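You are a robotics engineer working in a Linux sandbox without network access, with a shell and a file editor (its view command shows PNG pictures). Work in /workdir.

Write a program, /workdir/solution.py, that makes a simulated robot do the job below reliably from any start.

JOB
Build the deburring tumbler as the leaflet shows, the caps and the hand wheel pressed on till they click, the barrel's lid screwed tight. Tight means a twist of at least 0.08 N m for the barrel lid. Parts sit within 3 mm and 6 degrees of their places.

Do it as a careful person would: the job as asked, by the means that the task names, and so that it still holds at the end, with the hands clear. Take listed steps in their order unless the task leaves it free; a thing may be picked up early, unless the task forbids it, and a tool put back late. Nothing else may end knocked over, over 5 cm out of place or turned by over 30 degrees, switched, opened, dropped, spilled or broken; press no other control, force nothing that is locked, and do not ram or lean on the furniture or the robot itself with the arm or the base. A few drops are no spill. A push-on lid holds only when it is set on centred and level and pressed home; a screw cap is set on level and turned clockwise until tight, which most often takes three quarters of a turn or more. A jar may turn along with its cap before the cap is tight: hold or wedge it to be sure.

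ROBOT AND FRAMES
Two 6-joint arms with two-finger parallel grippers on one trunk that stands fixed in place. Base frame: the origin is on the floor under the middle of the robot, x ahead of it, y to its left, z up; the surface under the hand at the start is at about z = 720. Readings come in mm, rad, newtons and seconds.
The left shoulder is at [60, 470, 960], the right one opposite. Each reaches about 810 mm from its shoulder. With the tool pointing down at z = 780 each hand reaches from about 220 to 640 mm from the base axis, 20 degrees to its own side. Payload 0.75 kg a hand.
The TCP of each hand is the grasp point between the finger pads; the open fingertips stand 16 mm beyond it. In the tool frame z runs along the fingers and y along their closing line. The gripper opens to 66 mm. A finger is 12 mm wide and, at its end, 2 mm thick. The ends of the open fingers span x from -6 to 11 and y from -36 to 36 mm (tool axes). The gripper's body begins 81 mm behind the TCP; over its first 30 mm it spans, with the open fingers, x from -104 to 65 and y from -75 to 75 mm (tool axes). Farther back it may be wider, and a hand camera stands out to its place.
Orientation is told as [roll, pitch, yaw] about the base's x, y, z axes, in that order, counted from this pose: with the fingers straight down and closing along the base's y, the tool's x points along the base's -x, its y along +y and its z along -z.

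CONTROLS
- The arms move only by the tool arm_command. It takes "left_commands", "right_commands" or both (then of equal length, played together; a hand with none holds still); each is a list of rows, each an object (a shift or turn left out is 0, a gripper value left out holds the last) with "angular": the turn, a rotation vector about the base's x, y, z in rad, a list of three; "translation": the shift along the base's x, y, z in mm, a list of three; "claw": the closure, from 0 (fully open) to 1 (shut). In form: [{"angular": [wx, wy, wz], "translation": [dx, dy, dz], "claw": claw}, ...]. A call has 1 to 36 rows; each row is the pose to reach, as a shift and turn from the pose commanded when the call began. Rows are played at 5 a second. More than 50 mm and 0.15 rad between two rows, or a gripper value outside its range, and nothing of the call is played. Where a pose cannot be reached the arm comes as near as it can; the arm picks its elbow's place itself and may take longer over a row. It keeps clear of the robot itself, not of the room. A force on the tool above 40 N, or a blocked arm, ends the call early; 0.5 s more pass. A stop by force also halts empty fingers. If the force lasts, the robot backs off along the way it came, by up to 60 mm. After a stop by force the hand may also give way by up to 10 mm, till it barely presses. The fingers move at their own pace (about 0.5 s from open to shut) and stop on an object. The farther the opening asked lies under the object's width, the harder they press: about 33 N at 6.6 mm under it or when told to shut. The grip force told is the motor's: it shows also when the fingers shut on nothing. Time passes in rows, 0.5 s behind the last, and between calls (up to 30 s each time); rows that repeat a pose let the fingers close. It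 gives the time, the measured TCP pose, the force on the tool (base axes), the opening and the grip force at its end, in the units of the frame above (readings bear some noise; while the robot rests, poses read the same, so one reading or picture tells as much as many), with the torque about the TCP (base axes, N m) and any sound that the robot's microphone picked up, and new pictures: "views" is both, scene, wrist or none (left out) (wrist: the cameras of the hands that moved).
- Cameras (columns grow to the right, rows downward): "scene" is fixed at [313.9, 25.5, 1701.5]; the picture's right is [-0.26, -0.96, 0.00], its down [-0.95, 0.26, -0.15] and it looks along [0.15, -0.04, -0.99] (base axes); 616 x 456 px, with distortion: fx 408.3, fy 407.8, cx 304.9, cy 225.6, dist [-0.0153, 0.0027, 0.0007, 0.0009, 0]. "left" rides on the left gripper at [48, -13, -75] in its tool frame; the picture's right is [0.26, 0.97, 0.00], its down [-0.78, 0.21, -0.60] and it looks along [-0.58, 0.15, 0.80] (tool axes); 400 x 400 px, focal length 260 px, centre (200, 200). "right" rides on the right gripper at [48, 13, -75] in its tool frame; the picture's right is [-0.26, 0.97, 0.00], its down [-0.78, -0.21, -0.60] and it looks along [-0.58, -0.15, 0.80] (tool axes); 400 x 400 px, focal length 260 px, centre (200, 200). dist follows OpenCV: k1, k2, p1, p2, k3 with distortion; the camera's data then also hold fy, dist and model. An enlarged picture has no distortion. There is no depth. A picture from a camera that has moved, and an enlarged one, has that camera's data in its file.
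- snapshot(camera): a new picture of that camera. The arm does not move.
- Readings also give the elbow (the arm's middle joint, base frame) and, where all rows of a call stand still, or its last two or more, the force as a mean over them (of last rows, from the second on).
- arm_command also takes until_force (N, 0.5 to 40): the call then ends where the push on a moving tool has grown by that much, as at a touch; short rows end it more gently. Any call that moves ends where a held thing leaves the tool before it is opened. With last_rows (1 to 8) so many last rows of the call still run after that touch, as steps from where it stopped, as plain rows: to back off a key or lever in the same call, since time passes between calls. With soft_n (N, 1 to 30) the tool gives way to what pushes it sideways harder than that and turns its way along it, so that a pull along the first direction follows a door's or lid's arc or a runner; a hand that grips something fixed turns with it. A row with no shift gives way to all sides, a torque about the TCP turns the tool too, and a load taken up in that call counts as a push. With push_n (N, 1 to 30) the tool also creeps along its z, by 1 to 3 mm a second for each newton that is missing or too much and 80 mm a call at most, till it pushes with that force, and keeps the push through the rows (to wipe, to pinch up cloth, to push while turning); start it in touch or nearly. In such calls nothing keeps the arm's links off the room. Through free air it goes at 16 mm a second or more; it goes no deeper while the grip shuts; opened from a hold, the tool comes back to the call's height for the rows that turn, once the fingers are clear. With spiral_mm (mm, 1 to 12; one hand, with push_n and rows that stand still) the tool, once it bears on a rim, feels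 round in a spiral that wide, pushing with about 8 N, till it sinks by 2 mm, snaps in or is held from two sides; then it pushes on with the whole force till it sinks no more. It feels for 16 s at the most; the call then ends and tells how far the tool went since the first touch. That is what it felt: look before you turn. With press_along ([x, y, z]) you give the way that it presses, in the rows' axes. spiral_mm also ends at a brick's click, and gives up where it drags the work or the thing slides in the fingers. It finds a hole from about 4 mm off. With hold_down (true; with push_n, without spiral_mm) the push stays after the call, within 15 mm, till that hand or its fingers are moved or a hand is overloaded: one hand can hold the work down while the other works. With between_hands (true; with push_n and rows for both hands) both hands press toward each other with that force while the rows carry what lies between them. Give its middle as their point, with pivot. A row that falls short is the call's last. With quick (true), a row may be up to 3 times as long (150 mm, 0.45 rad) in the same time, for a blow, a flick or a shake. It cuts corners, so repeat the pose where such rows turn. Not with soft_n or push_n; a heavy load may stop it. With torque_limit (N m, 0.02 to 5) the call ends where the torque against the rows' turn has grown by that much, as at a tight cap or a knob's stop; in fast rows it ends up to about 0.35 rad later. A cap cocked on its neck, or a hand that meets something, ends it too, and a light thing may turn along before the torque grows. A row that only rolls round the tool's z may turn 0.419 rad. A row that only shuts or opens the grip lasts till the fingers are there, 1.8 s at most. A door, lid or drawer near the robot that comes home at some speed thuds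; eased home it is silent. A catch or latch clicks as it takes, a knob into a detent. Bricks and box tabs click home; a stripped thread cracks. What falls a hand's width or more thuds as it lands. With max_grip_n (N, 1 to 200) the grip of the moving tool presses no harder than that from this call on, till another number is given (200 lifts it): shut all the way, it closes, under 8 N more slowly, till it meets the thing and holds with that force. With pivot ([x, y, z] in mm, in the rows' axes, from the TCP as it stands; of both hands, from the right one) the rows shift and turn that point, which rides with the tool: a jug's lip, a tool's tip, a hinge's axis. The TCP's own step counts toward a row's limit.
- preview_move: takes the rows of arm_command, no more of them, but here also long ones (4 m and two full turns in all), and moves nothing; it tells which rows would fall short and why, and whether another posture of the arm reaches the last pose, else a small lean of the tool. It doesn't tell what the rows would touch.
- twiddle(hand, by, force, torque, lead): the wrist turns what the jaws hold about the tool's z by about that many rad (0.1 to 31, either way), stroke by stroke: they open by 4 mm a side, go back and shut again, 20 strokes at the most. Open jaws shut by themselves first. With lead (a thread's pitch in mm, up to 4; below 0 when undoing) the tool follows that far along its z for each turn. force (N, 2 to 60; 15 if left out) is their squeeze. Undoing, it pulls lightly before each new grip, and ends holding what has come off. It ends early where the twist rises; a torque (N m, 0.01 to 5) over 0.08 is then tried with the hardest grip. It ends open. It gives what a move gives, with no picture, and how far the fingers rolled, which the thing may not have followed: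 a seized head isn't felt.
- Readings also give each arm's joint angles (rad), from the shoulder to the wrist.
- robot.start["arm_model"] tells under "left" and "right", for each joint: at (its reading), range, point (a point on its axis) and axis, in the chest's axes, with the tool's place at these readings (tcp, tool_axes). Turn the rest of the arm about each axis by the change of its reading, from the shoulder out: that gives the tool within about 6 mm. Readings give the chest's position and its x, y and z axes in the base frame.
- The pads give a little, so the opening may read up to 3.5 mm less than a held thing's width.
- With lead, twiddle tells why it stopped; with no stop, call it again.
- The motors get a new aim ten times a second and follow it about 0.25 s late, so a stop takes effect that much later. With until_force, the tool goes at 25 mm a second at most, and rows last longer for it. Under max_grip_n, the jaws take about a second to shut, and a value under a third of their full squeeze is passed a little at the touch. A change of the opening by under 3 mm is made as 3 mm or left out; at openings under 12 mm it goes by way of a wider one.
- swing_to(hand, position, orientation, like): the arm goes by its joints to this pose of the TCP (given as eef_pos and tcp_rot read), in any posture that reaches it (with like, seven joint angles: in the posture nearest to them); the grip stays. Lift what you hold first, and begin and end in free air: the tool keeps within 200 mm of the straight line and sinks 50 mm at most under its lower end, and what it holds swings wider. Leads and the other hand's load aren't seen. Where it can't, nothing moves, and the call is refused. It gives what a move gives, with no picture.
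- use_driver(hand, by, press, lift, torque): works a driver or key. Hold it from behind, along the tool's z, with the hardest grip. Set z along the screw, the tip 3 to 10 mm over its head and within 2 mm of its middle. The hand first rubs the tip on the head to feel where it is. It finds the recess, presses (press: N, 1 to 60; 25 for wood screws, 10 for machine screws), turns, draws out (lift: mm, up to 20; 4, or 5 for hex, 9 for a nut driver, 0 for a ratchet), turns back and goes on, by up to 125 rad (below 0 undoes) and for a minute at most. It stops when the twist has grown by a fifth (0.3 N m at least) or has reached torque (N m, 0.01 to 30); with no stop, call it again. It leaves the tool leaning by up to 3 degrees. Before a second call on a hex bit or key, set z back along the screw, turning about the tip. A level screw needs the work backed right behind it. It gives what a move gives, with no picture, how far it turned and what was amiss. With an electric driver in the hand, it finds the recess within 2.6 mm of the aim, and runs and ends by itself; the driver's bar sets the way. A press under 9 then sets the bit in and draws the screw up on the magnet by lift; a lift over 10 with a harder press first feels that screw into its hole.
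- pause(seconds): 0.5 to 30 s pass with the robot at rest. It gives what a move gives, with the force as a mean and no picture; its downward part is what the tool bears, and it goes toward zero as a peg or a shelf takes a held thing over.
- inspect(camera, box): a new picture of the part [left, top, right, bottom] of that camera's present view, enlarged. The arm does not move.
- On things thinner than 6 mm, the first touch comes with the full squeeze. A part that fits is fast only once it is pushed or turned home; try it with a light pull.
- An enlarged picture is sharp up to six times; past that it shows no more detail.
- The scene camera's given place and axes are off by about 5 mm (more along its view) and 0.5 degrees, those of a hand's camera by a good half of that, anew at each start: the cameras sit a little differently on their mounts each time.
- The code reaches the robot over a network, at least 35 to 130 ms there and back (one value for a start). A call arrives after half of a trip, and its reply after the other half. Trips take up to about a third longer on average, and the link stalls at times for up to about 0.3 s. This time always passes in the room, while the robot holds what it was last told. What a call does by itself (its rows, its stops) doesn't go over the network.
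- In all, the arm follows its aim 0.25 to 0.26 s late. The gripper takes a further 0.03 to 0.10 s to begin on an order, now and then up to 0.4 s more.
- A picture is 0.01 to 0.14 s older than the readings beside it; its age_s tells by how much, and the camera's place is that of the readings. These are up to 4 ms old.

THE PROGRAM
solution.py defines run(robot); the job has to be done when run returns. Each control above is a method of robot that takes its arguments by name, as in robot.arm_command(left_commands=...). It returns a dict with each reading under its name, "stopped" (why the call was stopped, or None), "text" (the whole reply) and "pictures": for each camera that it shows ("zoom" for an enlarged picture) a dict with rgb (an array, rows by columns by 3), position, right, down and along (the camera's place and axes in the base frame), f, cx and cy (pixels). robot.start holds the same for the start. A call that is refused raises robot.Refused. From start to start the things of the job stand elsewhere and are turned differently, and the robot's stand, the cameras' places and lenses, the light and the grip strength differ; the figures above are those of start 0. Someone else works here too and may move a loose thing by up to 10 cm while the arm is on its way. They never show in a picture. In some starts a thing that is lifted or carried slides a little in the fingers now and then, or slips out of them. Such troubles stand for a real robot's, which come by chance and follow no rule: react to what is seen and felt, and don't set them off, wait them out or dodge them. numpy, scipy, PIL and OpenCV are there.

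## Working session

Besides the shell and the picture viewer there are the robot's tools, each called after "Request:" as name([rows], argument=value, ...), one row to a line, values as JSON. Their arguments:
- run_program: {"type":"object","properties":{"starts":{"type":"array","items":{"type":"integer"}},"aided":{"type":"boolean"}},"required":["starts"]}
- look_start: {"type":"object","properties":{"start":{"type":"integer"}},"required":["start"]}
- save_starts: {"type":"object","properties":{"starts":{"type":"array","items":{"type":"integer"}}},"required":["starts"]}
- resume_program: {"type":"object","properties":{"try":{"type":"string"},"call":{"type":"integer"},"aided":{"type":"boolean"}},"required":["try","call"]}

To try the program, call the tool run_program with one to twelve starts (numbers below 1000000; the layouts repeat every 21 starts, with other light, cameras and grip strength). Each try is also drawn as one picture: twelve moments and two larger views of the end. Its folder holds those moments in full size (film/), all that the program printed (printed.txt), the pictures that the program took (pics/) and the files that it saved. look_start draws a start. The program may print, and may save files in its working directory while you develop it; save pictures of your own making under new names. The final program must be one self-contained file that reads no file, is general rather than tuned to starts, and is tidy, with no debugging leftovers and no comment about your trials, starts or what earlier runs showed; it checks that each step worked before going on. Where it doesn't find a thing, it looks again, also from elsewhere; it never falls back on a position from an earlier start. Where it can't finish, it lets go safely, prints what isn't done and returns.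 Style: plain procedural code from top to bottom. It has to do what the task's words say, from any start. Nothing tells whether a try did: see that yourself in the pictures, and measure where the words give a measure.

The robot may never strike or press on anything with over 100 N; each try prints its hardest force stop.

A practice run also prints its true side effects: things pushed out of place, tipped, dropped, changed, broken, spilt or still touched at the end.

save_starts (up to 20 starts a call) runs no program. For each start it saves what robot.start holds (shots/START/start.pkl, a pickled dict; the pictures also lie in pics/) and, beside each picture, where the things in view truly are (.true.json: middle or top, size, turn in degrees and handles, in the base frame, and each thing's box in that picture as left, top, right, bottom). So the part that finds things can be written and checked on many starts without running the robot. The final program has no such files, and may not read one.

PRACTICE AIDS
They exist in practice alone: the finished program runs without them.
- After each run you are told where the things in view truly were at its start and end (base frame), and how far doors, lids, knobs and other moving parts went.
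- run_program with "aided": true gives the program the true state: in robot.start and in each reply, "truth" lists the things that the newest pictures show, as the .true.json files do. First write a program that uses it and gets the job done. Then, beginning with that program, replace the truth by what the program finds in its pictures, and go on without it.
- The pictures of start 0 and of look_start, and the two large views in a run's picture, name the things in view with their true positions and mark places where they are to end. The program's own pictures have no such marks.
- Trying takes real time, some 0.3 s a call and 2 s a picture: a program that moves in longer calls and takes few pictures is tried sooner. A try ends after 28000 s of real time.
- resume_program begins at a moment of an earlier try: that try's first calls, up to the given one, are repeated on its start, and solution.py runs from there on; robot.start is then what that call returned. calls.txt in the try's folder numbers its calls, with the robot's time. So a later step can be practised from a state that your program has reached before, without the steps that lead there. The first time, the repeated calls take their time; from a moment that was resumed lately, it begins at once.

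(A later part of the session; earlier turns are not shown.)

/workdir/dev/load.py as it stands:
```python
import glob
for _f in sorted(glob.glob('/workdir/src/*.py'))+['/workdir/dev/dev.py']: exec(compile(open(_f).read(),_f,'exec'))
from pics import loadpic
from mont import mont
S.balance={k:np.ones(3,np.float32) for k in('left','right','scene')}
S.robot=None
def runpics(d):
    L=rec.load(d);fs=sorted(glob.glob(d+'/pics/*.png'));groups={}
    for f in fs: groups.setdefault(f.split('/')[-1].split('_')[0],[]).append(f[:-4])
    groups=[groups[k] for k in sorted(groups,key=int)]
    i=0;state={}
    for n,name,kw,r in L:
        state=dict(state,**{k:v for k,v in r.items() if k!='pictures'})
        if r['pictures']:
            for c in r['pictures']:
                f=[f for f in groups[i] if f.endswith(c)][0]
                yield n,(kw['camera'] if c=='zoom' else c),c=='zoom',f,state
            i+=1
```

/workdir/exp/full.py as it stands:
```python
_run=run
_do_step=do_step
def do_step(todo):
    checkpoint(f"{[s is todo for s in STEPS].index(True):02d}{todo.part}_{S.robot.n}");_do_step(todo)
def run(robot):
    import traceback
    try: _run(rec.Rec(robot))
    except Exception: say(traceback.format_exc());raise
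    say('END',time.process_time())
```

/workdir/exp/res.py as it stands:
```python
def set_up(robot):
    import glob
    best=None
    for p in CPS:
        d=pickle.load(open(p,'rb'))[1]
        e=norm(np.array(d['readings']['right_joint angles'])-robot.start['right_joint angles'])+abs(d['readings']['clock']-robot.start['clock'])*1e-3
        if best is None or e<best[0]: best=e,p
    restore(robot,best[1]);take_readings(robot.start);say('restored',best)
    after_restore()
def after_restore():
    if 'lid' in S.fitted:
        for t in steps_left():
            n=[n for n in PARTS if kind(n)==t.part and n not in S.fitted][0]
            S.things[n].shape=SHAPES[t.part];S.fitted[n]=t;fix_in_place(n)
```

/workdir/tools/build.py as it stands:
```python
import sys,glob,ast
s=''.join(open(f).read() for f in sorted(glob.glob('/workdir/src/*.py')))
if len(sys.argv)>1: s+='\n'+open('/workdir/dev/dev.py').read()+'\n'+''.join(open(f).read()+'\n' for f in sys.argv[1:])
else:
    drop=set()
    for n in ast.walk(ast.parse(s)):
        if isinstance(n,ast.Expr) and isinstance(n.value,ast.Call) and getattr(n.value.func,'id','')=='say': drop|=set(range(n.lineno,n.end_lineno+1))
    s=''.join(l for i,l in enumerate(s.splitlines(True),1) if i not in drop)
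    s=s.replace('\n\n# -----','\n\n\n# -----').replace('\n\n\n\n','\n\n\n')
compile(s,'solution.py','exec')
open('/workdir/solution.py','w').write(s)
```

```bash
cd /workdir && cat src/h_planning.py
```

```text
# ---------------------------------------------------------------- choosing a grip

PAD = np.array([3.9, 0.0, 10.0])
LYING = pose(rotation=np.c_[Z, -Y, X])
SLANT = 20 * DEG
AXIS = 77.8
BARREL = pose([43.3, 0, AXIS], turn(-Y * np.pi / 2))
LID_HOME = 86.0


def kind(name):
    return name.split()[0]


def grips(height, azimuth, tilts, width, frame=np.eye(4), cost=0.0, short=0.0, skews=(0,)):
    """Ways to hold a part, the best first: the tool's pose in the part's frame.

    The pads are at the given height, short of the part's axis by so much.  With a skew the hand comes in askew,
    and the part turns to face the fingers as they close.
    """
    result = []
    for skew in skews:
        for tilt in tilts:
            rotation = aimed(azimuth * DEG, tilt * DEG)
            tool = pose(Z * height - turn(Z * azimuth * DEG) @ X * short - rotation @ PAD, rotation)
            result.append(SimpleNamespace(
                tool=inverse(frame) @ tool, approach=inverse(frame) @ pose(rotation=turn(Z * skew * DEG)) @ tool,
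                width=width, opening=min(66, width + 14 + abs(skew) / 3),
                cost=cost + abs(tilt - tilts[0]) / 60 + abs(skew) / 8))
    return result


ROLLERS = ("drive", "idle")
ROUND = ("wheel", "barrel", "lid")
ROLLER_GRIPS = grips(0, 180, (15, 10, 5, 25, 35, 40, 45), 18, LYING) + grips(0, 0, (0, 10, -10), 18, LYING, 1) \
    + grips(0, 180, (25, 15, 35), 18, LYING, 1.5, short=18)
FITTING_GRIPS = {
    "pan": grips(18.5, 180, (10, 0, 20), 57),
    "block": grips(33, 180, (25, 20, 30), 24),
    "drive": ROLLER_GRIPS,
    "idle": ROLLER_GRIPS,
    "cap": grips(9.5, 180, (20, 15, 10, 25), 30),
    "wheel": grips(13, 180, (-25, -20, -30, -15, -35), 40),
    "barrel": grips(66, 180, (78, 74, 82, 86), 56),
    "lid": grips(9, 180, (70, 66, 74), 33, short=0.5)}
MOVING_GRIPS = {
    "pan": grips(18.5, 180, (10, 0, 20, 30, 40), 57),
    "block": grips(36, 180, (20, 10, 0, 30, 40, 50), 24) + grips(27, 90, (20, 10, 0, 30, 40, 50), 16)
    + grips(40, 180, (50, 58), 24, cost=1.5, short=3, skews=(0, 12, -12, 24, -24))
    + grips(29, 90, (48, 55), 16, cost=1.5, short=5, skews=(0, 12, -12, 24, -24)),
    "cap": grips(9.5, 180, (10, 0, 20, 30, 40), 30) + grips(9.5, 90, (10, 0, 20, 30, 40), 22),
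    "wheel": grips(13, 180, (10, 0, 20, 30, 40), 40),
    "barrel": grips(70, 180, (40, 30, 20, 50, 60, 65), 56) + grips(76, 180, (65, 60, 70), 56, cost=1.5, short=4)
    + grips(78, 180, (65, 70), 56, cost=3, short=10),
    "lid": grips(9, 180, (10, 0, 20, 30, 40), 33)}


# The ways a part can lie, the one in which it is taken for fitting first.
UPRIGHT, ON_SIDE, ON_EDGE, OVERTURNED = np.eye(3), LYING[:3, :3], turn(Z * np.pi / 2) @ turn(X * np.pi / 2), turn(Y * np.pi)
RESTS = {"block": [UPRIGHT, ON_SIDE, ON_EDGE, OVERTURNED], "cap": [UPRIGHT, ON_SIDE, ON_EDGE, OVERTURNED],
         "wheel": [UPRIGHT, ON_SIDE, OVERTURNED], "lid": [UPRIGHT, ON_SIDE], "barrel": [UPRIGHT, ON_SIDE],
         "pan": [UPRIGHT], "drive": [ON_SIDE], "idle": [ON_SIDE]}
# The lines along which a part can be gripped from all round: height on its axis, azimuth of the hand, width.
SPANS = {"pan": [(10, 180, 57)], "block": [(23, 180, 24), (21, 90, 16)], "cap": [(6.5, 180, 30), (9, 90, 22)],
         "wheel": [(12, 180, 40)], "lid": [(7, 180, 33)], "barrel": [(48, 180, 56)], "drive": [(0, 180, 18)],
         "idle": [(0, 180, 18)]}


def resting(part, rotation):
    """The pose of a part that lies with these axes on the level z = 0, around the origin."""
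    shape = SHAPES[part]
    centre = rotation @ shape.middle
    return pose([-centre[0], -centre[1], -(np.vstack(shape.bodies) @ rotation[2]).min()], rotation)


def turning_grips(name):
    """Ways to hold a part that has fallen, or is to be turned over."""
    result, shape = [], S.things[name].shape
    for height, azimuth, width in SPANS[kind(name)]:
        for tilt in range(-180, 180, 15):
            for short in (0, 2.5, 5):
                grip = grips(height, azimuth, (tilt,), width, cost=short / 4)[0]
                grip.tool = grip.approach = backed(grip.tool, short)
                if gap_to(apply(inverse(grip.tool), cloud(shape)), [(HAND, np.eye(4), HAND.middle)]) > 5:
                    result.append(grip)
    return result


def symmetries(hand, name, frame, rolls):
    """Turns about its axis that leave a part as it is, each with its cost.

    A round part is taken facing the arm if it stands, and from above or with one of the rolls if it lies.
    """
    if kind(name) in ROUND and abs(frame[2, 2]) > 0.7:
        facing = (bearing(hand, frame[:3, 3]) - heading(-frame[:3, 0])) * np.sign(frame[2, 2])
        options = [(turn(Z * (facing + step * 15 * DEG)), 0) for step in range(-6, 7)]
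    elif kind(name) in ROUND + ROLLERS:
        options = [(turn(Z * (roll + half) * DEG) @ turn(X * flip), abs(roll) / 15)
                   for roll in rolls for half in (0, 180) for flip in ((0, np.pi) if name == "idle" else (0,))]
    else:
        options = [(np.eye(3), 0), (turn(Z * np.pi), 0)]
    return [(pose(rotation=rotation), cost) for rotation, cost in options]


def backed(tool, distance):
    return shifted(tool, -tool[:3, 2] * distance)


def strain(hand, tool):
    """How awkward it is for the arm to come to a pose and to lift from it; infinite if it cannot."""
    if tool[2, 2] > 0:
        return np.inf
    joints, postures = np.zeros(6), []
    for at in (backed(tool, 40), tool, shifted(tool, Z * 40)):
        joints = easy_posture(hand, at, near=joints)
        if joints is None:
            return np.inf
        postures.append(joints)
    span = norm(apply(tool, S.arms[hand].wrist) - S.arms[hand].shoulder)
    stretch = max(0, span - 560) / 30 + max(0, postures[1][1] - 1.1) * 15
    return 0.4 * abs(postures[1][3]) + np.ptp(postures, axis=0)[3] + 0.25 * abs(joints[5]) + stretch


def surroundings(name):
    """All obstacles but a part and the hands."""
    return obstacles("", [name] + [hand + part for hand in HANDS for part in ("", " fingers")])


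def crowding(name, tool, opening):
    """How near the hand comes to other things at a grip and on the way in; infinite if too near."""
    if over_table(apply(tool, np.vstack(finger_shape(round(opening)).bodies))) < 0.3:
        return np.inf
    things = surroundings(name)
    fingers, body = np.min([hand_gaps(backed(tool, back), opening, things) for back in (0, 20, 40)], axis=0)
    return np.inf if fingers < 1 or body < 5 else 4 / fingers + 10 / body


def easiest(hand, name, frame, tool, opening, rolls=(0,)):
    """The effort of a grip on a part in the given pose, and which of the part's like sides to take."""
    options = [(strain(hand, frame @ change @ tool) + cost, change) for change, cost in symmetries(hand, name, frame, rolls)]
    best = np.inf, None
    for effort, change in sorted(options, key=lambda option: option[0]):
        if effort < best[0]:
            effort += crowding(name, frame @ change @ tool, opening)
            best = min(best, (effort, change), key=lambda option: option[0])
    return best


def takings(hands, name, start, choices):
    """The ways to take a part in a pose, the easiest first: effort, hand, grip and side."""
    result = []
    for hand in hands:
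        for grip in choices:
            effort, side = easiest(hand, name, start, grip.approach, grip.opening, (0, 10, -10, 20, -20))
            if effort < np.inf:
                result.append((effort + grip.cost, hand, grip, side))
    return sorted(result, key=lambda option: option[0])


def choose(name, options, goal):
    """The best of these takings whose grip also brings the part to the goal, or None."""
    best = None
    for effort, hand, grip, taken in options:
        if effort < (best.effort if best else np.inf):
            more, side = easiest(hand, name, goal, grip.tool, grip.width + 5)
            if effort + more < (best.effort if best else np.inf):
                best = SimpleNamespace(name=name, effort=effort + more, hand=hand, grip=grip, taken=taken,
                                       goal=goal @ side, detour=False, step=None)
    return best


def choose_fitting(hand, name, start, goal):
    return choose(name, takings([hand], name, start, FITTING_GRIPS[kind(name)]), goal)


def free_spots(name, rest):
    """Spots along the table's near edge, the roomiest first, each with the poses in which the part has room there."""
    things, points = surroundings(name), cloud(S.things[name].shape)
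    yaws = (0,) if kind(name) in ROUND and rest is not ON_SIDE else (0, 25, -25, 50, -50)
    yaws += (180, 205, 155) if rest is not UPRIGHT and len(yaws) > 1 else ()
    abreast, spots = apply(inverse(place("edge")), place("base")[:3, 3])[0], []
    for x in range(-90, 211, 30):
        for y in (80, 60) if x < 120 else (80, 120, 160, 200):
            spot = place("edge") @ pose([abreast + x, y, 0])
            stages = [spot @ resting(kind(name), turn(Z * yaw * DEG) @ rest) for yaw in yaws]
            room = gap_to(apply(stages[0], points), things)
            if room > 12:
                stages = [stage for stage in stages if gap_to(apply(stage, points), things, 9) > 8]
                spots.append((abs(x) / 30 - room, spot, stages))
    return [spot[1:] for spot in sorted(spots, key=lambda spot: spot[0])]


def choose_detour(hand, name, goal):
    """The best way to put a part where the hand can take it on to its goal, or else a quarter turn nearer to that."""
    part, now = kind(name), inverse(place("table")) @ place(name)
    standing = part in MOVING_GRIPS and now[2, 2] > 0.995 and abs(now[2, 3]) < 2
    choices = MOVING_GRIPS[part] if standing else turning_grips(name)
    options = takings(HANDS, name, place(name), choices)
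    for rank, rest in enumerate(RESTS[part][:1 if standing else None] if options else ()):
        plans = []
        for spot, stages in free_spots(name, rest):
            for stage in stages:
                plan = choose(name, options, stage)
                if plan and rank:
                    nearer = spot @ resting(part, ON_SIDE if rest is OVERTURNED else UPRIGHT)
                    onward = choose(name, takings(["right"], name, stage, choices), nearer)
                else:
                    onward = plan and choose_fitting(hand, name, stage, goal)
                if onward:
                    plan.effort, plan.detour = plan.effort + onward.effort + 0.5 + 5 * rank, True
                    plans.append(plan)
            if len(plans) >= 8:
                break
        if plans:
            return min(plans, key=lambda plan: plan.effort)
    return None


def choose_way(hand, names, goal):
    """A way to bring one of these parts to the goal, straight or by a detour.

    Those farthest back go first, before the growing tumbler stands in the way.
    """
    plans = []
    for name in sorted(names, key=lambda name: -apply(inverse(place("edge")), middle(name))[1]):
        plans += filter(None, [choose_fitting(hand, name, place(name), goal)])
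        if all(plan.effort > 4 and kind(name) not in ROLLERS for plan in plans):
            plans += filter(None, [choose_detour(hand, name, goal)])
        if any(plan.effort < 7 for plan in plans):
            break
    if not plans:
        raise Trouble(f"no grip takes the {kind(names[0])} to its place")
    return min(plans, key=lambda plan: plan.effort)
```

```bash
cd /workdir && cat dev/replay.py | head -80; cat tools/res.sh; ls runs/061_start252 | head -50; grep -n "" runs/061_start252/dev.txt | tail -40 | cut -c1-220
```

```text
"""replays a recorded run with its own replies"""
exec(open('/workdir/dev/load.py').read())
class Stop(Exception): pass
class Replay:
    class Refused(Exception): pass
    def __init__(s,d,upto=10**9,hook=None):
        s.L=rec.load(d);s.upto=upto;s.n=0;s.P={}
        for n,c,z,f,st in runpics(d): s.P.setdefault(n,{})['zoom' if z else c]=f
        s.byn={n:(name,kw,q) for n,name,kw,q in s.L};s.start=s.reply(0)
    def reply(s,n): return dict(s.byn[n][2],pictures={c:loadpic(f) for c,f in s.P.get(n,{}).items()})
    def __getattr__(s,name):
        def call(**kw):
            if s.n>=s.upto or s.n+1 not in s.byn: raise Stop()
            mv=('arm_command','swing_to')
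            if name in mv and s.byn[s.n+1][0] not in mv: return dict(s.last,pictures={})
            s.n+=1
            while s.byn[s.n][0]!=name and name not in mv:
                if s.byn[s.n][0] in mv: take_readings(s.byn[s.n][2])
                s.n+=1
            if s.byn[s.n][0] in mv: s.last=s.byn[s.n][2]
            return s.reply(s.n)
        return call
def replay(d,upto,cp=None):
    import io;global LOG
    r=Replay(d,upto);old=LOG;LOG=io.StringIO()
    try:
        if cp:
            restore(r,f'{d}/{cp}')
            for todo in steps_left(): do_step(todo)
        else: run(r)
    except Stop: pass
    LOG=old;return r
def truth_of(r,n,what):
    return [t for t in r.byn[n][2].get('truth') or [] if t['name']==what]
#!/bin/bash
# usage: res.sh cp1 cp2 ... : builds a program that resumes from whichever checkpoint fits
cd /workdir; python3 -c "
import sys,os;print('CPS=',[os.path.abspath(p) for p in sys.argv[1:]])" "$@" > /tmp/cps.py
python3 tools/build.py /tmp/cps.py exp/res.py $X exp/full.py
calls.txt
cp_00pan_60.pkl
cp_01block_87.pkl
cp_02block_139.pkl
cp_03block_169.pkl
cp_04block_222.pkl
cp_05drive_271.pkl
cp_06idle_294.pkl
cp_07cap_318.pkl
cp_08cap_362.pkl
cp_09cap_399.pkl
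cp_10cap_441.pkl
cp_11wheel_474.pkl
cp_12barrel_522.pkl
cp_12barrel_554.pkl
cp_12barrel_565.pkl
cp_12barrel_576.pkl
cp_12barrel_587.pkl
cp_12barrel_598.pkl
dev.txt
film
film.png
log.pkl
o0008.jpg
o0012.jpg
o0013.jpg
o0015.jpg
o0022.jpg
o0026.jpg
o0030.jpg
o0034.jpg
o0041.jpg
o0043.jpg
o0045.jpg
o0047.jpg
o0051.jpg
o0053.jpg
o0055.jpg
o0057.jpg
o0060.jpg
o0062.jpg
o0067.jpg
o0070.jpg
o0072.jpg
o0074.jpg
o0087.jpg
o0090.jpg
o0100.jpg
o0103.jpg
o0105.jpg
455:[576] TROUBLE no grip takes the barrel to its place
456:[580]   obs scene 1633 base 0.61 [ 0.   -0.04 -0.07  0.02 -0.    0.01] sd [0.74 0.71 0.54 0.08 0.09 0.41]
457:[581]   obs scene 1633 wheel 0.7 [ 0.45  0.97  0.08  0.09 -0.09  0.14] sd [0.51 0.5  0.69 0.51 0.51 0.51]
458:[581] in place wheel 0.6974698338391385 0.35 [ 90.01 -21.35  47.38  -0.12  90.13   0.12]
459:[581]   obs scene 1633 cap 1 0.86 [-0.33  0.47 -0.32  3.2   2.13  0.67] sd [0.46 0.44 0.74 0.51 0.51 0.51]
460:[581] in place cap 1 0.8567035174334785 0.64 [ 71.9  -21.57  46.68  -3.76   0.79   0.66]
461:[581]   obs scene 1633 cap 3 0.89 [ 0.38  0.36  0.11 -0.5  -0.32  0.04] sd [0.47 0.43 0.73 0.51 0.51 0.51]
462:[581] in place cap 3 0.8933762738995022 0.18 [71.48 21.02 47.11  0.58 -0.13  0.03]
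463:[581]   obs scene 1633 cap 4 0.83 [ 0.41  0.37  0.14 -0.38  0.84  0.31] sd [0.47 0.43 0.7  0.51 0.51 0.51]
464:[581] in place cap 4 0.8346029573863766 0.22 [-72.54 -20.97  47.15  -0.33  -0.85   0.31]
465:[581]   obs scene 1633 cap 2 0.86 [ 0.31  0.2   0.13 -0.26  0.07  0.  ] sd [0.46 0.44 0.7  0.51 0.51 0.51]
466:[581] in place cap 2 0.8555317029012407 0.14 [-72.35  21.08  47.13   0.13  -0.23   0.  ]
467:[582]   obs scene 2895 lid 0.89 [ 0.   -0.   -0.01  0.    0.   -0.  ] sd [0.27 0.17 0.57 0.08 0.09 0.21]
468:[586]   obs right 259 base 0.56 [-0.25  0.84  0.79  0.08  0.09 -0.08] sd [0.83 1.   0.9  0.26 0.26 0.29]
469:[587] track barrel 2 0.64 [np.float64(0.45), np.float64(0.52), np.float64(0.46), np.float64(0.53), np.float64(0.6), np.float64(0.52), np.float64(0.58), np.float64(0.53), np.float64(0.43), np.float64(0.58)]
470:[587] track barrel 2 0.99 [np.float64(1.58), np.float64(1.58), np.float64(1.58), np.float64(1.55), np.float64(1.59), np.float64(1.58), np.float64(1.28), np.float64(1.3), np.float64(1.54), np.float64(1.58)]
471:[587] tracked barrel 1.59 [-125.87   39.48   27.96  -58.1   -75.75  -58.1 ] TRUE tumbler barrel [-139.3   85.6   28. ] yaw 59.0 tilt 90 base [491.0, -110.0, 730.0] -135.0
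472:[587] survey [('barrel', '[-125.87   39.48   27.96  -58.1   -75.75  -58.1 ]'), ('lid', '[  98.57  158.02   -0.02    0.01   -0.02 -128.84]')]
473:[587] checkpoint 12barrel_587
474:[587] TROUBLE no grip takes the barrel to its place
475:[591]   obs scene 1633 base 0.6 [ 0.01 -0.03 -0.06  0.02 -0.    0.01] sd [0.74 0.71 0.5  0.08 0.09 0.41]
476:[592]   obs scene 1633 wheel 0.77 [ 0.57  1.7   0.31  1.4  -1.38  1.56] sd [0.51 0.5  0.66 0.51 0.51 0.51]
477:[592] in place wheel 0.7748495244696898 0.57 [ 89.39 -21.79  47.61  -1.23  91.96   1.23]
478:[592]   obs scene 1633 cap 1 0.8 [-0.29  0.17 -0.07  0.3   0.24  0.2 ] sd [0.46 0.44 0.72 0.51 0.51 0.51]
479:[592] in place cap 1 0.7979757967085114 0.1 [ 72.08 -21.31  46.93  -0.38   0.04   0.2 ]
480:[592]   obs scene 1633 cap 3 0.89 [ 0.39  0.38  0.11 -0.49 -0.34  0.02] sd [0.47 0.43 0.71 0.51 0.51 0.51]
481:[592] in place cap 3 0.89313950757029 0.18 [71.47 21.01 47.11  0.59 -0.11  0.02]
482:[592]   obs scene 1633 cap 4 0.84 [ 0.42  0.39  0.15 -0.4   0.82  0.3 ] sd [0.47 0.43 0.68 0.51 0.51 0.51]
483:[592] in place cap 4 0.8416470305558033 0.22 [-72.56 -20.98  47.15  -0.31  -0.85   0.3 ]
484:[592]   obs scene 1633 cap 2 0.86 [ 0.31  0.21  0.14 -0.26  0.06  0.  ] sd [0.45 0.44 0.68 0.51 0.51 0.51]
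485:[592] in place cap 2 0.8557047919616645 0.14 [-72.37  21.08  47.14   0.14  -0.22   0.  ]
486:[593]   obs scene 2895 lid 0.9 [ 0.   -0.   -0.01  0.    0.   -0.  ] sd [0.25 0.16 0.53 0.08 0.09 0.21]
487:[597]   obs right 259 base 0.57 [-0.15  0.15  0.18  0.01  0.05 -0.02] sd [0.82 0.99 0.9  0.26 0.26 0.29]
488:[598] track barrel 2 0.64 [np.float64(0.56), np.float64(0.37), np.float64(0.48), np.float64(0.48), np.float64(0.6), np.float64(0.54), np.float64(0.56), np.float64(0.51), np.float64(0.51), np.float64(0.47)]
489:[598] track barrel 2 1.01 [np.float64(1.59), np.float64(1.6), np.float64(1.6), np.float64(1.6), np.float64(1.6), np.float64(1.29), np.float64(1.6), np.float64(1.6), np.float64(1.3), np.float64(1.6)]
490:[598] tracked barrel 1.6 [-125.94   39.42   27.96  -58.01  -75.8   -58.01] TRUE tumbler barrel [-139.3   85.6   28. ] yaw 59.0 tilt 90 base [491.0, -110.0, 730.0] -135.0
491:[598] survey [('barrel', '[-125.94   39.42   27.96  -58.01  -75.8   -58.01]'), ('lid', '[  98.57  158.04   -0.01    0.01   -0.02 -128.85]')]
492:[598] checkpoint 12barrel_598
493:[598] TROUBLE no grip takes the barrel to its place
494:[601] END 122.619415544
```

```bash
cd /workdir && cat src/i_handling.py src/l_job.py
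```

```text
# ---------------------------------------------------------------- picking up and putting down

def loose_parts():
    return [name for name in PARTS if name in S.things and S.things[name].shape and name not in S.fitted
            and not carrier(name)]


def hand_view(hand):
    view = snapshot(hand)
    observe(view, hand + " fingers")
    return view


def check_table():
    """Makes sure that the scene camera shows no bare wood where a thing should stand; it tells of each spot once."""
    view = scene_view(apply(place("base"), WORK_AREA))
    built = sum(outline(view, S.things[name].shape, place(name)) for name in S.fitted)
    for name in ["base"] + loose_parts():
        inside = outline(view, S.things[name].shape, place(name))
        scale = view.focal / norm(middle(name) - view.place[:3, 3])
        bare = likeness(view, "wood")[grown(1 - inside, 4 * scale) + built == 0]
        if len(bare) < 60 * scale ** 2 or bare.sum() < min(0.9 * len(bare), 1000 * scale ** 2) \
                or any(norm(spot - middle(name)) < 8 for spot in S.doubted):
            continue
        share = observe(view, name)
        if share is not None and share < 0.35:
            S.doubted.append(middle(name))
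            raise Trouble(f"the {name} is no longer where it was")


def pushes(name, *sizes):
    """Upsets of a part that lies on something: for each size, a shift (mm) and a turn (degrees)."""
    upright = kind(name) in ROUND and abs(place(name)[2, 2]) > 0.7
    return [stirred(name, spread([shift, shift, 0], [0, 0, 0 if upright else angle])) for shift, angle in sizes]


def aim_at(hand, name):
    """Looks at a part before the fingers; it may have been pushed a little."""
    before = middle(name)
    share = observe(hand_view(hand), name, 0.45, pushes(name, (1.5, 2), (6, 7))) or 0
    if share < (0.45 if norm(middle(name) - before) < 7 else 0.7):
        raise Trouble(f"the {name} is not where it was")


def centre_on(hand, name, grip):
    """Centres the open fingers on a part.  Tells whether the camera then shows it between them."""
    for _ in range(2):
        trim(hand, place(name) @ grip.approach)
        view = hand_view(hand)
        if not (seen(view, name, 0.3) or seen(view, name, 0.6, pushes(name, (4, 4)))):
            return False
        if norm(difference(place(name) @ grip.approach, place(hand))[:3]) < 4:
            return True
    return False


def grasp(name, hand, grip):
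    """Shuts the fingers on a part, after a last look at it.  Gives the pose in which the part was."""
    travel(hand, backed(place(name) @ grip.approach, 40), claw=0.0)
    S.mishaps[name] += 1
    aim_at(hand, name)
    check_table()
    set_claw(hand, grip.opening)
    move(hand, backed(place(name) @ grip.approach, 28))
    move(hand, place(name) @ grip.approach, 10)
    if not centre_on(hand, name, grip):
        grip.cost += 0.5
        move(hand, backed(place(hand), 40))
        raise Trouble(f"the {name} is not between the fingers")
    origin = place(name) @ grip.approach @ inverse(grip.tool)
    shut(hand, grip.width, 18 if name == "barrel" else 200)
    hold(hand, name, grip)
    S.mishaps[name] = 0
    return origin


def take(plan):
    say("==== take", plan.name, plan.hand, plan.detour, plan.grip.width, round(plan.effort, 1), inbase(plan.name))
    if plan.hand != S.busy:
        park(S.busy)
        S.busy = plan.hand
    relabel(plan.name, plan.taken)
    plan.origin = grasp(plan.name, plan.hand, plan.grip)
    S.carried[plan.hand] = plan
    move(plan.hand, shifted(place(plan.hand), Z * 30))
    find_held(plan.name, hand_view(plan.hand))


def hold(hand, name, grip):
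    """The part now rides in the hand, centred and squared by the fingers."""
    adopt(name, hand)
    thing, ideal = S.things[name], inverse(grip.tool)
    spot = apply(grip.tool, PAD)
    rotation = turn(Y * turn_vector(thing.local[:3, :3] @ ideal[:3, :3].T)[1]) @ ideal[:3, :3]
    thing.local = pose(apply(thing.local, spot) * [1, 0, 1] - rotation @ spot, rotation)
    about_pads = lever(thing.local, PAD)
    rows = np.zeros((6, len(S.covariance)))
    rows[:, thing.slot] = np.linalg.inv(about_pads) @ np.diag([1, 0, 1, 0, 1, 0]) @ about_pads
    rewrite(name, rows)
    shake(name, spread([0.4, 0.2, 0.4], [0.4, 0.7, 0.4]))


def shaken(name, sigma, slide=np.zeros(6)):
    """The covariance of a held part's move about the pads, by this much in the tool's axes."""
    root = np.linalg.solve(lever(S.things[name].local, PAD), np.c_[np.diag(sigma), slide])
    return root @ root.T


def shake(name, sigma):
    S.covariance[S.things[name].slot, S.things[name].slot] += shaken(name, sigma)


def find_held(name, view):
    """Looks at a held part, which may have slid in the fingers.  Tells whether it found it."""
    hand = carrier(name)
    if S.arms[hand].width < 5:
        raise Trouble(f"the {name} has slipped out of the fingers")
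    down = np.r_[place(hand)[2, :3] * [1, 0, 1], 0, 0, 0]
    found = seen(view, name, 0.5, [shaken(name, spread([shift, 0.1, shift], [0.2, swing, 0.2]), down * slide)
                                   for shift, slide, swing in ((0.4, 1.5, 1.5), (1.5, 3, 4), (2, 8, 15))])
    say("hold", name, found, fmt(difference(S.things[name].local, inverse(S.carried[hand].grip.tool))))
    return found


def check_hold(name, view):
    """Makes sure that a part is still held well enough to be fitted."""
    if not find_held(name, view):
        raise Trouble(f"the {name} is not seen in the fingers as it was taken")
    slid = S.things[name].local @ S.carried[carrier(name)].grip.tool
    across, _, outward = apply(slid, PAD) - PAD
    if outward > 5.5 or abs(across) > 8 or norm(turn_vector(slid[:3, :3])) > (20 if name == "barrel" else 12) * DEG:
        raise Trouble(f"the {name} has slid in the fingers")


def tool_for(name, goal):
    """The pose of the hand that brings its part to the goal."""
    return goal @ inverse(place(name)) @ place(carrier(name))


def let_go(name, parent, opening):
    """Opens the fingers and backs away."""
    hand = carrier(name)
    relax(hand)
    set_claw(hand, opening)
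    adopt(name, parent)
    S.carried.pop(hand, None)
    move(hand, backed(place(hand), 35))


def put_down(name, spot):
    """Sets a held part down at a pose, and looks at it."""
    hand = carrier(name)
    travel(hand, shifted(tool_for(name, spot), Z * 25))
    find_held(name, hand_view(hand))
    goal = tool_for(name, spot)
    move(hand, shifted(goal, Z * 4), 10)
    trim(hand, shifted(goal, Z * 4), 2.0)
    move(hand, shifted(goal, Z * -1), 3)
    press(hand, [shifted(goal, Z * -2)], -2 * Z, place(name)[:3, 3])
    let_go(name, "table", S.carried[hand].grip.opening)
    put(name, "table", pose(np.r_[place(name)[:2, 3], spot[2, 3]], spot[:3, :3]), spread([0.5, 0.5, 0.03], 0.03))
    S.mishaps[name] = 2
    aim_at(hand, name)
    S.mishaps[name] = 0


def put_back(plan):
    """Sets a held part down where it was taken, or else wherever the hand can."""
    name, hand = plan.name, plan.hand
    if S.arms[hand].width < 5:
        raise Trouble("it has slipped out of the fingers")
    move(hand, shifted(place(hand), 18 * (place("base")[:3, :3] @ plan.step.way if plan.step else Z)))
    find_held(name, hand_view(hand))
    for rest in [None] + RESTS[kind(name)]:
        for spot in [plan.origin] if rest is None else [stage for _, stages in free_spots(name, rest) for stage in stages]:
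            effort, side = easiest(hand, name, spot, inverse(S.things[name].local), plan.grip.width + 5)
            if effort < np.inf:
                return put_down(name, spot @ side)
    put_down(name, plan.origin)


def fetch(hand, names, goal):
    """Takes one of the parts with a grip that reaches the goal, moving it nearer or turning it first if need be."""
    plan = choose_way(hand, names, goal)
    for _ in range(5):
        take(plan)
        if not plan.detour:
            return plan
        put_down(plan.name, plan.goal)
        plan = choose_fitting(hand, plan.name, place(plan.name), goal) or choose_way(hand, [plan.name], goal)
    raise Trouble(f"no grip takes the {plan.name} to its place")


def view_from(hand, point, azimuth, spin, distance):
    """Takes a hand to where its camera looks at the point.  Tells whether there is such a pose."""
    for tilt in np.arange(0, 0.8, 0.1):
        tool = gaze(hand, point, aimed(bearing(hand, point) + azimuth, tilt, spin), distance)
        if easy_posture(hand, tool, 580) is not None and min(hand_gaps(tool, 66, obstacles(hand))) > 25:
            travel(hand, tool, claw=0.0)
            return True
    return False


def mount_camera(view, hand):
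    """Places a hand's camera by the fingers in its picture: they are dark within their outline and not beyond it."""
    view.place, shape, fits = place(hand + " camera"), S.things[hand + " fingers"].shape, []
    level = cv2.GaussianBlur(view.image.max(2), (0, 0), 1.2)
    dark = ramp(level / np.percentile(level, 80), 0.7, 0.5).astype(np.float32)
    points, tangents, inward, weight = visible_edges(view, shape, place(hand), [])
    normals = edge_geometry(view, points, tangents, inward, place(hand)[:3, 3])[1]

    def contrast(spots, reach):
        pixels = project(view, spots)
        return (lookup(dark, pixels - reach * normals) - lookup(dark, pixels + reach * normals)) @ weight / weight.sum()

    shifts = np.mgrid[-12:13, -12:13, -15:16].reshape(3, -1).T @ place(hand)[:3, :3].T
    scores = contrast(points + shifts[:, None], 3)
    for _ in range(10):
        shift = shifts[scores.argmax()]
        scores[np.linalg.norm(shifts - shift, axis=1) < 2.2] = -1
        frame = shifted(place(hand), shift)
        errors = lever(frame, frame[:3, 3]) * spread(1.2, 0.3)
        change, _, share, _ = match(view, shape, frame, errors @ errors.T)
        frame = nudged(frame, change)
        fits.append((share + contrast(apply(frame @ inverse(place(hand)), points[None]), 2)[0], frame))
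    settle(hand + " camera", hand, inverse(max(fits, key=lambda fit: fit[0])[1]) @ view.place, spread(1.5, 0.3))


def calibrate(hand):
    """Learns the arm's and its camera's errors from several views of the base.

    The first fit is a long step, so it only serves as the start of a second one.
    """
    good = 0
    for azimuth, spin, distance in ((0, 0, 270), (0.5, 0, 215), (-0.5, 0, 215), (0, 0.3, 200)):
        if view_from(hand, apply(place("base"), [0, 0, 20]), azimuth, spin, distance):
            view = snapshot(hand)
            if not good:
                mount_camera(view, hand)
                balance_colours(view)
                covariance = S.covariance.copy()
                observe(view, "base")
                S.covariance = covariance
            observe(view, hand + " fingers")
            good += seen(view, "base")
            if good and "leaflet" not in S.things:
                find_leaflet(view, 120)
    if good < 2:
        raise Trouble(f"the {hand} camera does not see the base where it was")
    S.calibrated.add(hand)

# ---------------------------------------------------------------- the job

def job_step(part, goal, fit, opening, way=Z, hand="right", coming=None):
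    """A step of the leaflet: the part's place on the base, how it is fitted, and the pose in which it comes."""
    return SimpleNamespace(part=part, goal=goal, fit=fit, opening=opening, way=way, hand=hand, coming=coming)


LID = pose(BARREL[:3, 3] - LID_HOME * X, turn(X * 45 * DEG) @ BARREL[:3, :3])
STEPS = [
    job_step("pan", pose([0, 0, 10]), sink_pan, 66),
    *[job_step("block", pose([x, y, 10]), sink_block, 30) for x, y in SOCKETS[::-1]],
    job_step("drive", shifted(LYING, [0, -21, 47.4]), lay_roller, 26),
    job_step("idle", shifted(LYING, [0, 21, 47.4]), lay_roller, 26),
    *[job_step("cap", pose([x, y, 47]), click_cap, 36) for x, y in SOCKETS],
    job_step("wheel", pose([91, -21, 47.3], turn(X * np.pi) @ LYING[:3, :3]), push_wheel, 54, X),
    job_step("barrel", BARREL, lay_barrel, 66, coming=swivelled(BARREL, [0, 0, 66], SLANT)),
    job_step("lid", LID, screw_lid, 48, -X, "left", shifted(LID, [-10, 0, 4]))]


def steps_left():
    return [todo for todo in STEPS if not any(todo is done for done in S.fitted.values())]


def misfit(name, goal):
    """How far a part is from its place, as a share of what is allowed."""
    now = inverse(place("base")) @ place(name)
    angle = angle_between(now[:3, 2], goal[:3, 2])
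    if name == "idle":
        angle = min(angle, np.pi - angle)
    elif kind(name) not in ROUND + ROLLERS:
        angle = max(angle, abs(wrap(heading(now[:3, 0]) - heading(goal[:3, 0]), np.pi)))
    centre = S.things[name].shape.middle
    return max(norm(apply(now, centre) - apply(goal, centre)) / 3, angle / (6 * DEG))


def in_place(view, name):
    """Whether a picture shows a fitted part at its place; None if it cannot tell.

    A part that is fast on another may lean with that, and is still fitted.
    """
    allowed = 4 if kind(name) in ("cap", "wheel") or "lid" in S.fitted else 1.45
    share = observe(view, name, 0.4, [stirred(name, spread(size, 1.5 * size)) for size in (1, 3)])
    say("in place", name, share, round(misfit(name, S.fitted[name].goal), 2), inbase(name))
    return None if share is None or 0.25 < share < 0.4 else share >= 0.4 and misfit(name, S.fitted[name].goal) < allowed


def fix_in_place(name):
    """A part that is seated is where its seat holds it."""
    if kind(name) not in ("barrel", "lid"):
        settle(name, "base", S.fitted[name].goal, spread([0.4, 0.4, 0.5], 0.5))


def fit_held(todo, name, goal):
    """Fits a held part.  After a miss it is lifted and looked at anew."""
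    for misses in range(3):
        S.misses = misses
        if todo.fit(name, goal):
            return
        say("FIT FAILED", name)
        if todo.hand not in S.carried:
            raise Trouble(f"the {name} is not fast")
        relax(todo.hand)
        if clicked():
            return
        move(todo.hand, shifted(place(todo.hand), place("base")[:3, :3] @ todo.way * 15))
        shake(name, spread([0.7, 0.1, 0.7], [0.2, 5, 0.2]))
    raise Trouble(f"the {name} does not go into its place")


def do_step(todo):
    names = [name for name in loose_parts() if kind(name) == todo.part]
    if not names:
        raise Trouble(f"no {todo.part} is to be seen")
    if todo.part == "lid" and misfit("lid", todo.goal) < 3:
        if not screw_lid_on("lid", todo.goal):
            raise Trouble("the lid is not tight")
        S.fitted["lid"] = todo
        return
    fallen = [name for name in names if S.mishaps[name] > 1]
    plan = fetch(todo.hand, fallen or names, place("base") @ (todo.goal if todo.coming is None else todo.coming))
    name, plan.step, S.sounds = plan.name, todo, ""
    fit_held(todo, name, inverse(place("base")) @ plan.goal if todo.coming is None else todo.goal)
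    S.fitted[name] = todo
    if carrier(name):
        let_go(name, "base", todo.opening)
        view = hand_view(todo.hand)
        observe(view, "base")
        if not in_place(view, name) and not clicked():
            raise Trouble(f"the {name} is not seen at its place")
        fix_in_place(name)
    say("done", name, true(name))


def free_hand(hand):
    """Puts back what a hand carries, lets go of anything else, and parks the hand."""
    arm, plan = S.arms[hand], S.carried.get(hand)
    relax(hand)
    if plan and plan.step and clicked():
        S.fitted[plan.name] = plan.step
    elif plan:
        try:
            put_back(plan)
        except (Trouble, S.robot.Refused) as trouble:
            print(f"The {plan.name} was not put back:", trouble)
            say("TROUBLE in put_back", trouble)
            S.mishaps[plan.name] = 2
    S.carried.pop(hand, None)
    if arm.width < 60:
        set_claw(hand, arm.width + 10)
    for name in load_of(hand):
        adopt(name, "base")
    if min(hand_gaps(place(hand), arm.width, obstacles(hand))) < 10:
        move(hand, backed(place(hand), 35))
    park(hand)


def check_base():
    if "base" in S.things:
        stir("base", spread([0.7, 0.7, 0], [0, 0, 0.4]))
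    if not ("base" in S.things and seen(base_view(), "base", 0.35)):
        seek_base()
    if not S.calibrated:
        find_surroundings()


def held_down(todo):
    """Whether a part that was fitted later keeps this one in its place."""
    above = {"pan": ROLLERS, "block": ROLLERS, "drive": ("cap",), "idle": ("cap",)}.get(todo.part, ())
    return any(other.part in above and other.goal[1, 3] * todo.goal[1, 3] >= 0 for other in S.fitted.values())


def still_fitted(name, view):
    """Whether a fitted part is at its place; if the scene camera denies that, the right hand's camera decides."""
    fix_in_place(name)
    if held_down(S.fitted[name]) or in_place(view, name) is not False:
        return True
    for azimuth in (0.5, -0.5):
        fix_in_place(name)
        if view_from("right", middle(name), azimuth, 0, 190):
            closer = hand_view("right")
            observe(closer, "base")
            if in_place(closer, name):
                return True
    return False


def still_there(name):
    """Whether the scene camera shows a loose part where it was thought to be."""
    if name not in S.things or not S.things[name].shape or S.mishaps[name] > 1:
        return False
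    view = scene_view(apply(place(name), np.vstack(S.things[name].shape.bodies)))
    if S.things[name].parent != "table":
        return seen(view, name, 0.4, [stirred(name, spread(size, 1.5 * size)) for size in (0.5, 3)])
    return seen(view, name, 0.5, pushes(name, (1.5, 2))) \
        and agreement(view, kind(name), place(name), in_the_way(view, name)) > 0.3


def survey():
    """Finds the base and the loose parts afresh, and checks what has been fitted."""
    check_base()
    view = base_view()
    for name in list(S.fitted)[::-1]:
        if still_fitted(name, view):
            fix_in_place(name)
        else:
            del S.fitted[name]
    park("right")
    last = {name: forget(name) for name in PARTS if name not in S.fitted and not still_there(name)}
    lost = [name for name in last if S.mishaps[name] < 2]
    lost = lost and find_parts(lost, scene_view(apply(place("base"), WORK_AREA)))
    for hand in HANDS:
        if hand not in S.calibrated:
            calibrate(hand)
            park(hand)
            find_surroundings()
    for name in search_table(lost):
        track_down(name, last[name])
    search_table([name for name in last if S.mishaps[name] > 1 and not track_down(name, last[name])])
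    if "drive" in loose_parts():
        orient_drive()
    for name in loose_parts():
        for todo in steps_left()[:1]:
            if kind(name) == todo.part and todo.part not in ("cap", "wheel", "lid") and misfit(name, todo.goal) < 0.8:
                adopt(name, "base")
                S.fitted[name] = todo
    say("survey", [(name, inbase(name)) for name in loose_parts()])


def lean_of_blocks():
    """How far the caps stand beside their places, at the most."""
    view, caps = base_view(), [name for name in S.fitted if kind(name) == "cap"]
    observe(view, "base")
    for name in caps:
        fix_in_place(name)
        in_place(view, name)
    say("lean", [offset(name, S.fitted[name].goal).round(1) for name in caps])
    return max(norm(offset(name, S.fitted[name].goal)[:2]) for name in caps)


def sits_true():
    """Whether the barrel lies between the flanges on upright blocks.  If not, it is lifted and set down again."""
    upright = lean_of_blocks() < 2
    good = np.all(abs(face_barrel() - 0.7 * Z) < [2.5, 2.2, 2]) and upright
    if not good:
        grip_barrel()
        let_go("barrel", "base", 66)
    park("right")
    return good


def run(robot):
    set_up(robot)
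    setbacks, finished = [], False
    while not finished and len(setbacks) < 30 and setbacks.count(len(steps_left())) < 6:
        try:
            for hand in HANDS:
                free_hand(hand)
            survey()
            finished = not steps_left() and sits_true()
            for todo in steps_left():
                do_step(todo)
        except (Trouble, robot.Refused) as trouble:
            print("Trouble:", trouble)
            say("TROUBLE", trouble)
        setbacks.append(len(steps_left()))
    for hand in () if finished else HANDS:
        try:
            free_hand(hand)
        except (Trouble, robot.Refused) as trouble:
            print("Trouble:", trouble)
    undone = ", ".join(todo.part for todo in steps_left()) or "setting the barrel true on the rollers"
    print("The tumbler is built." if finished else f"Not done: {undone}")
```

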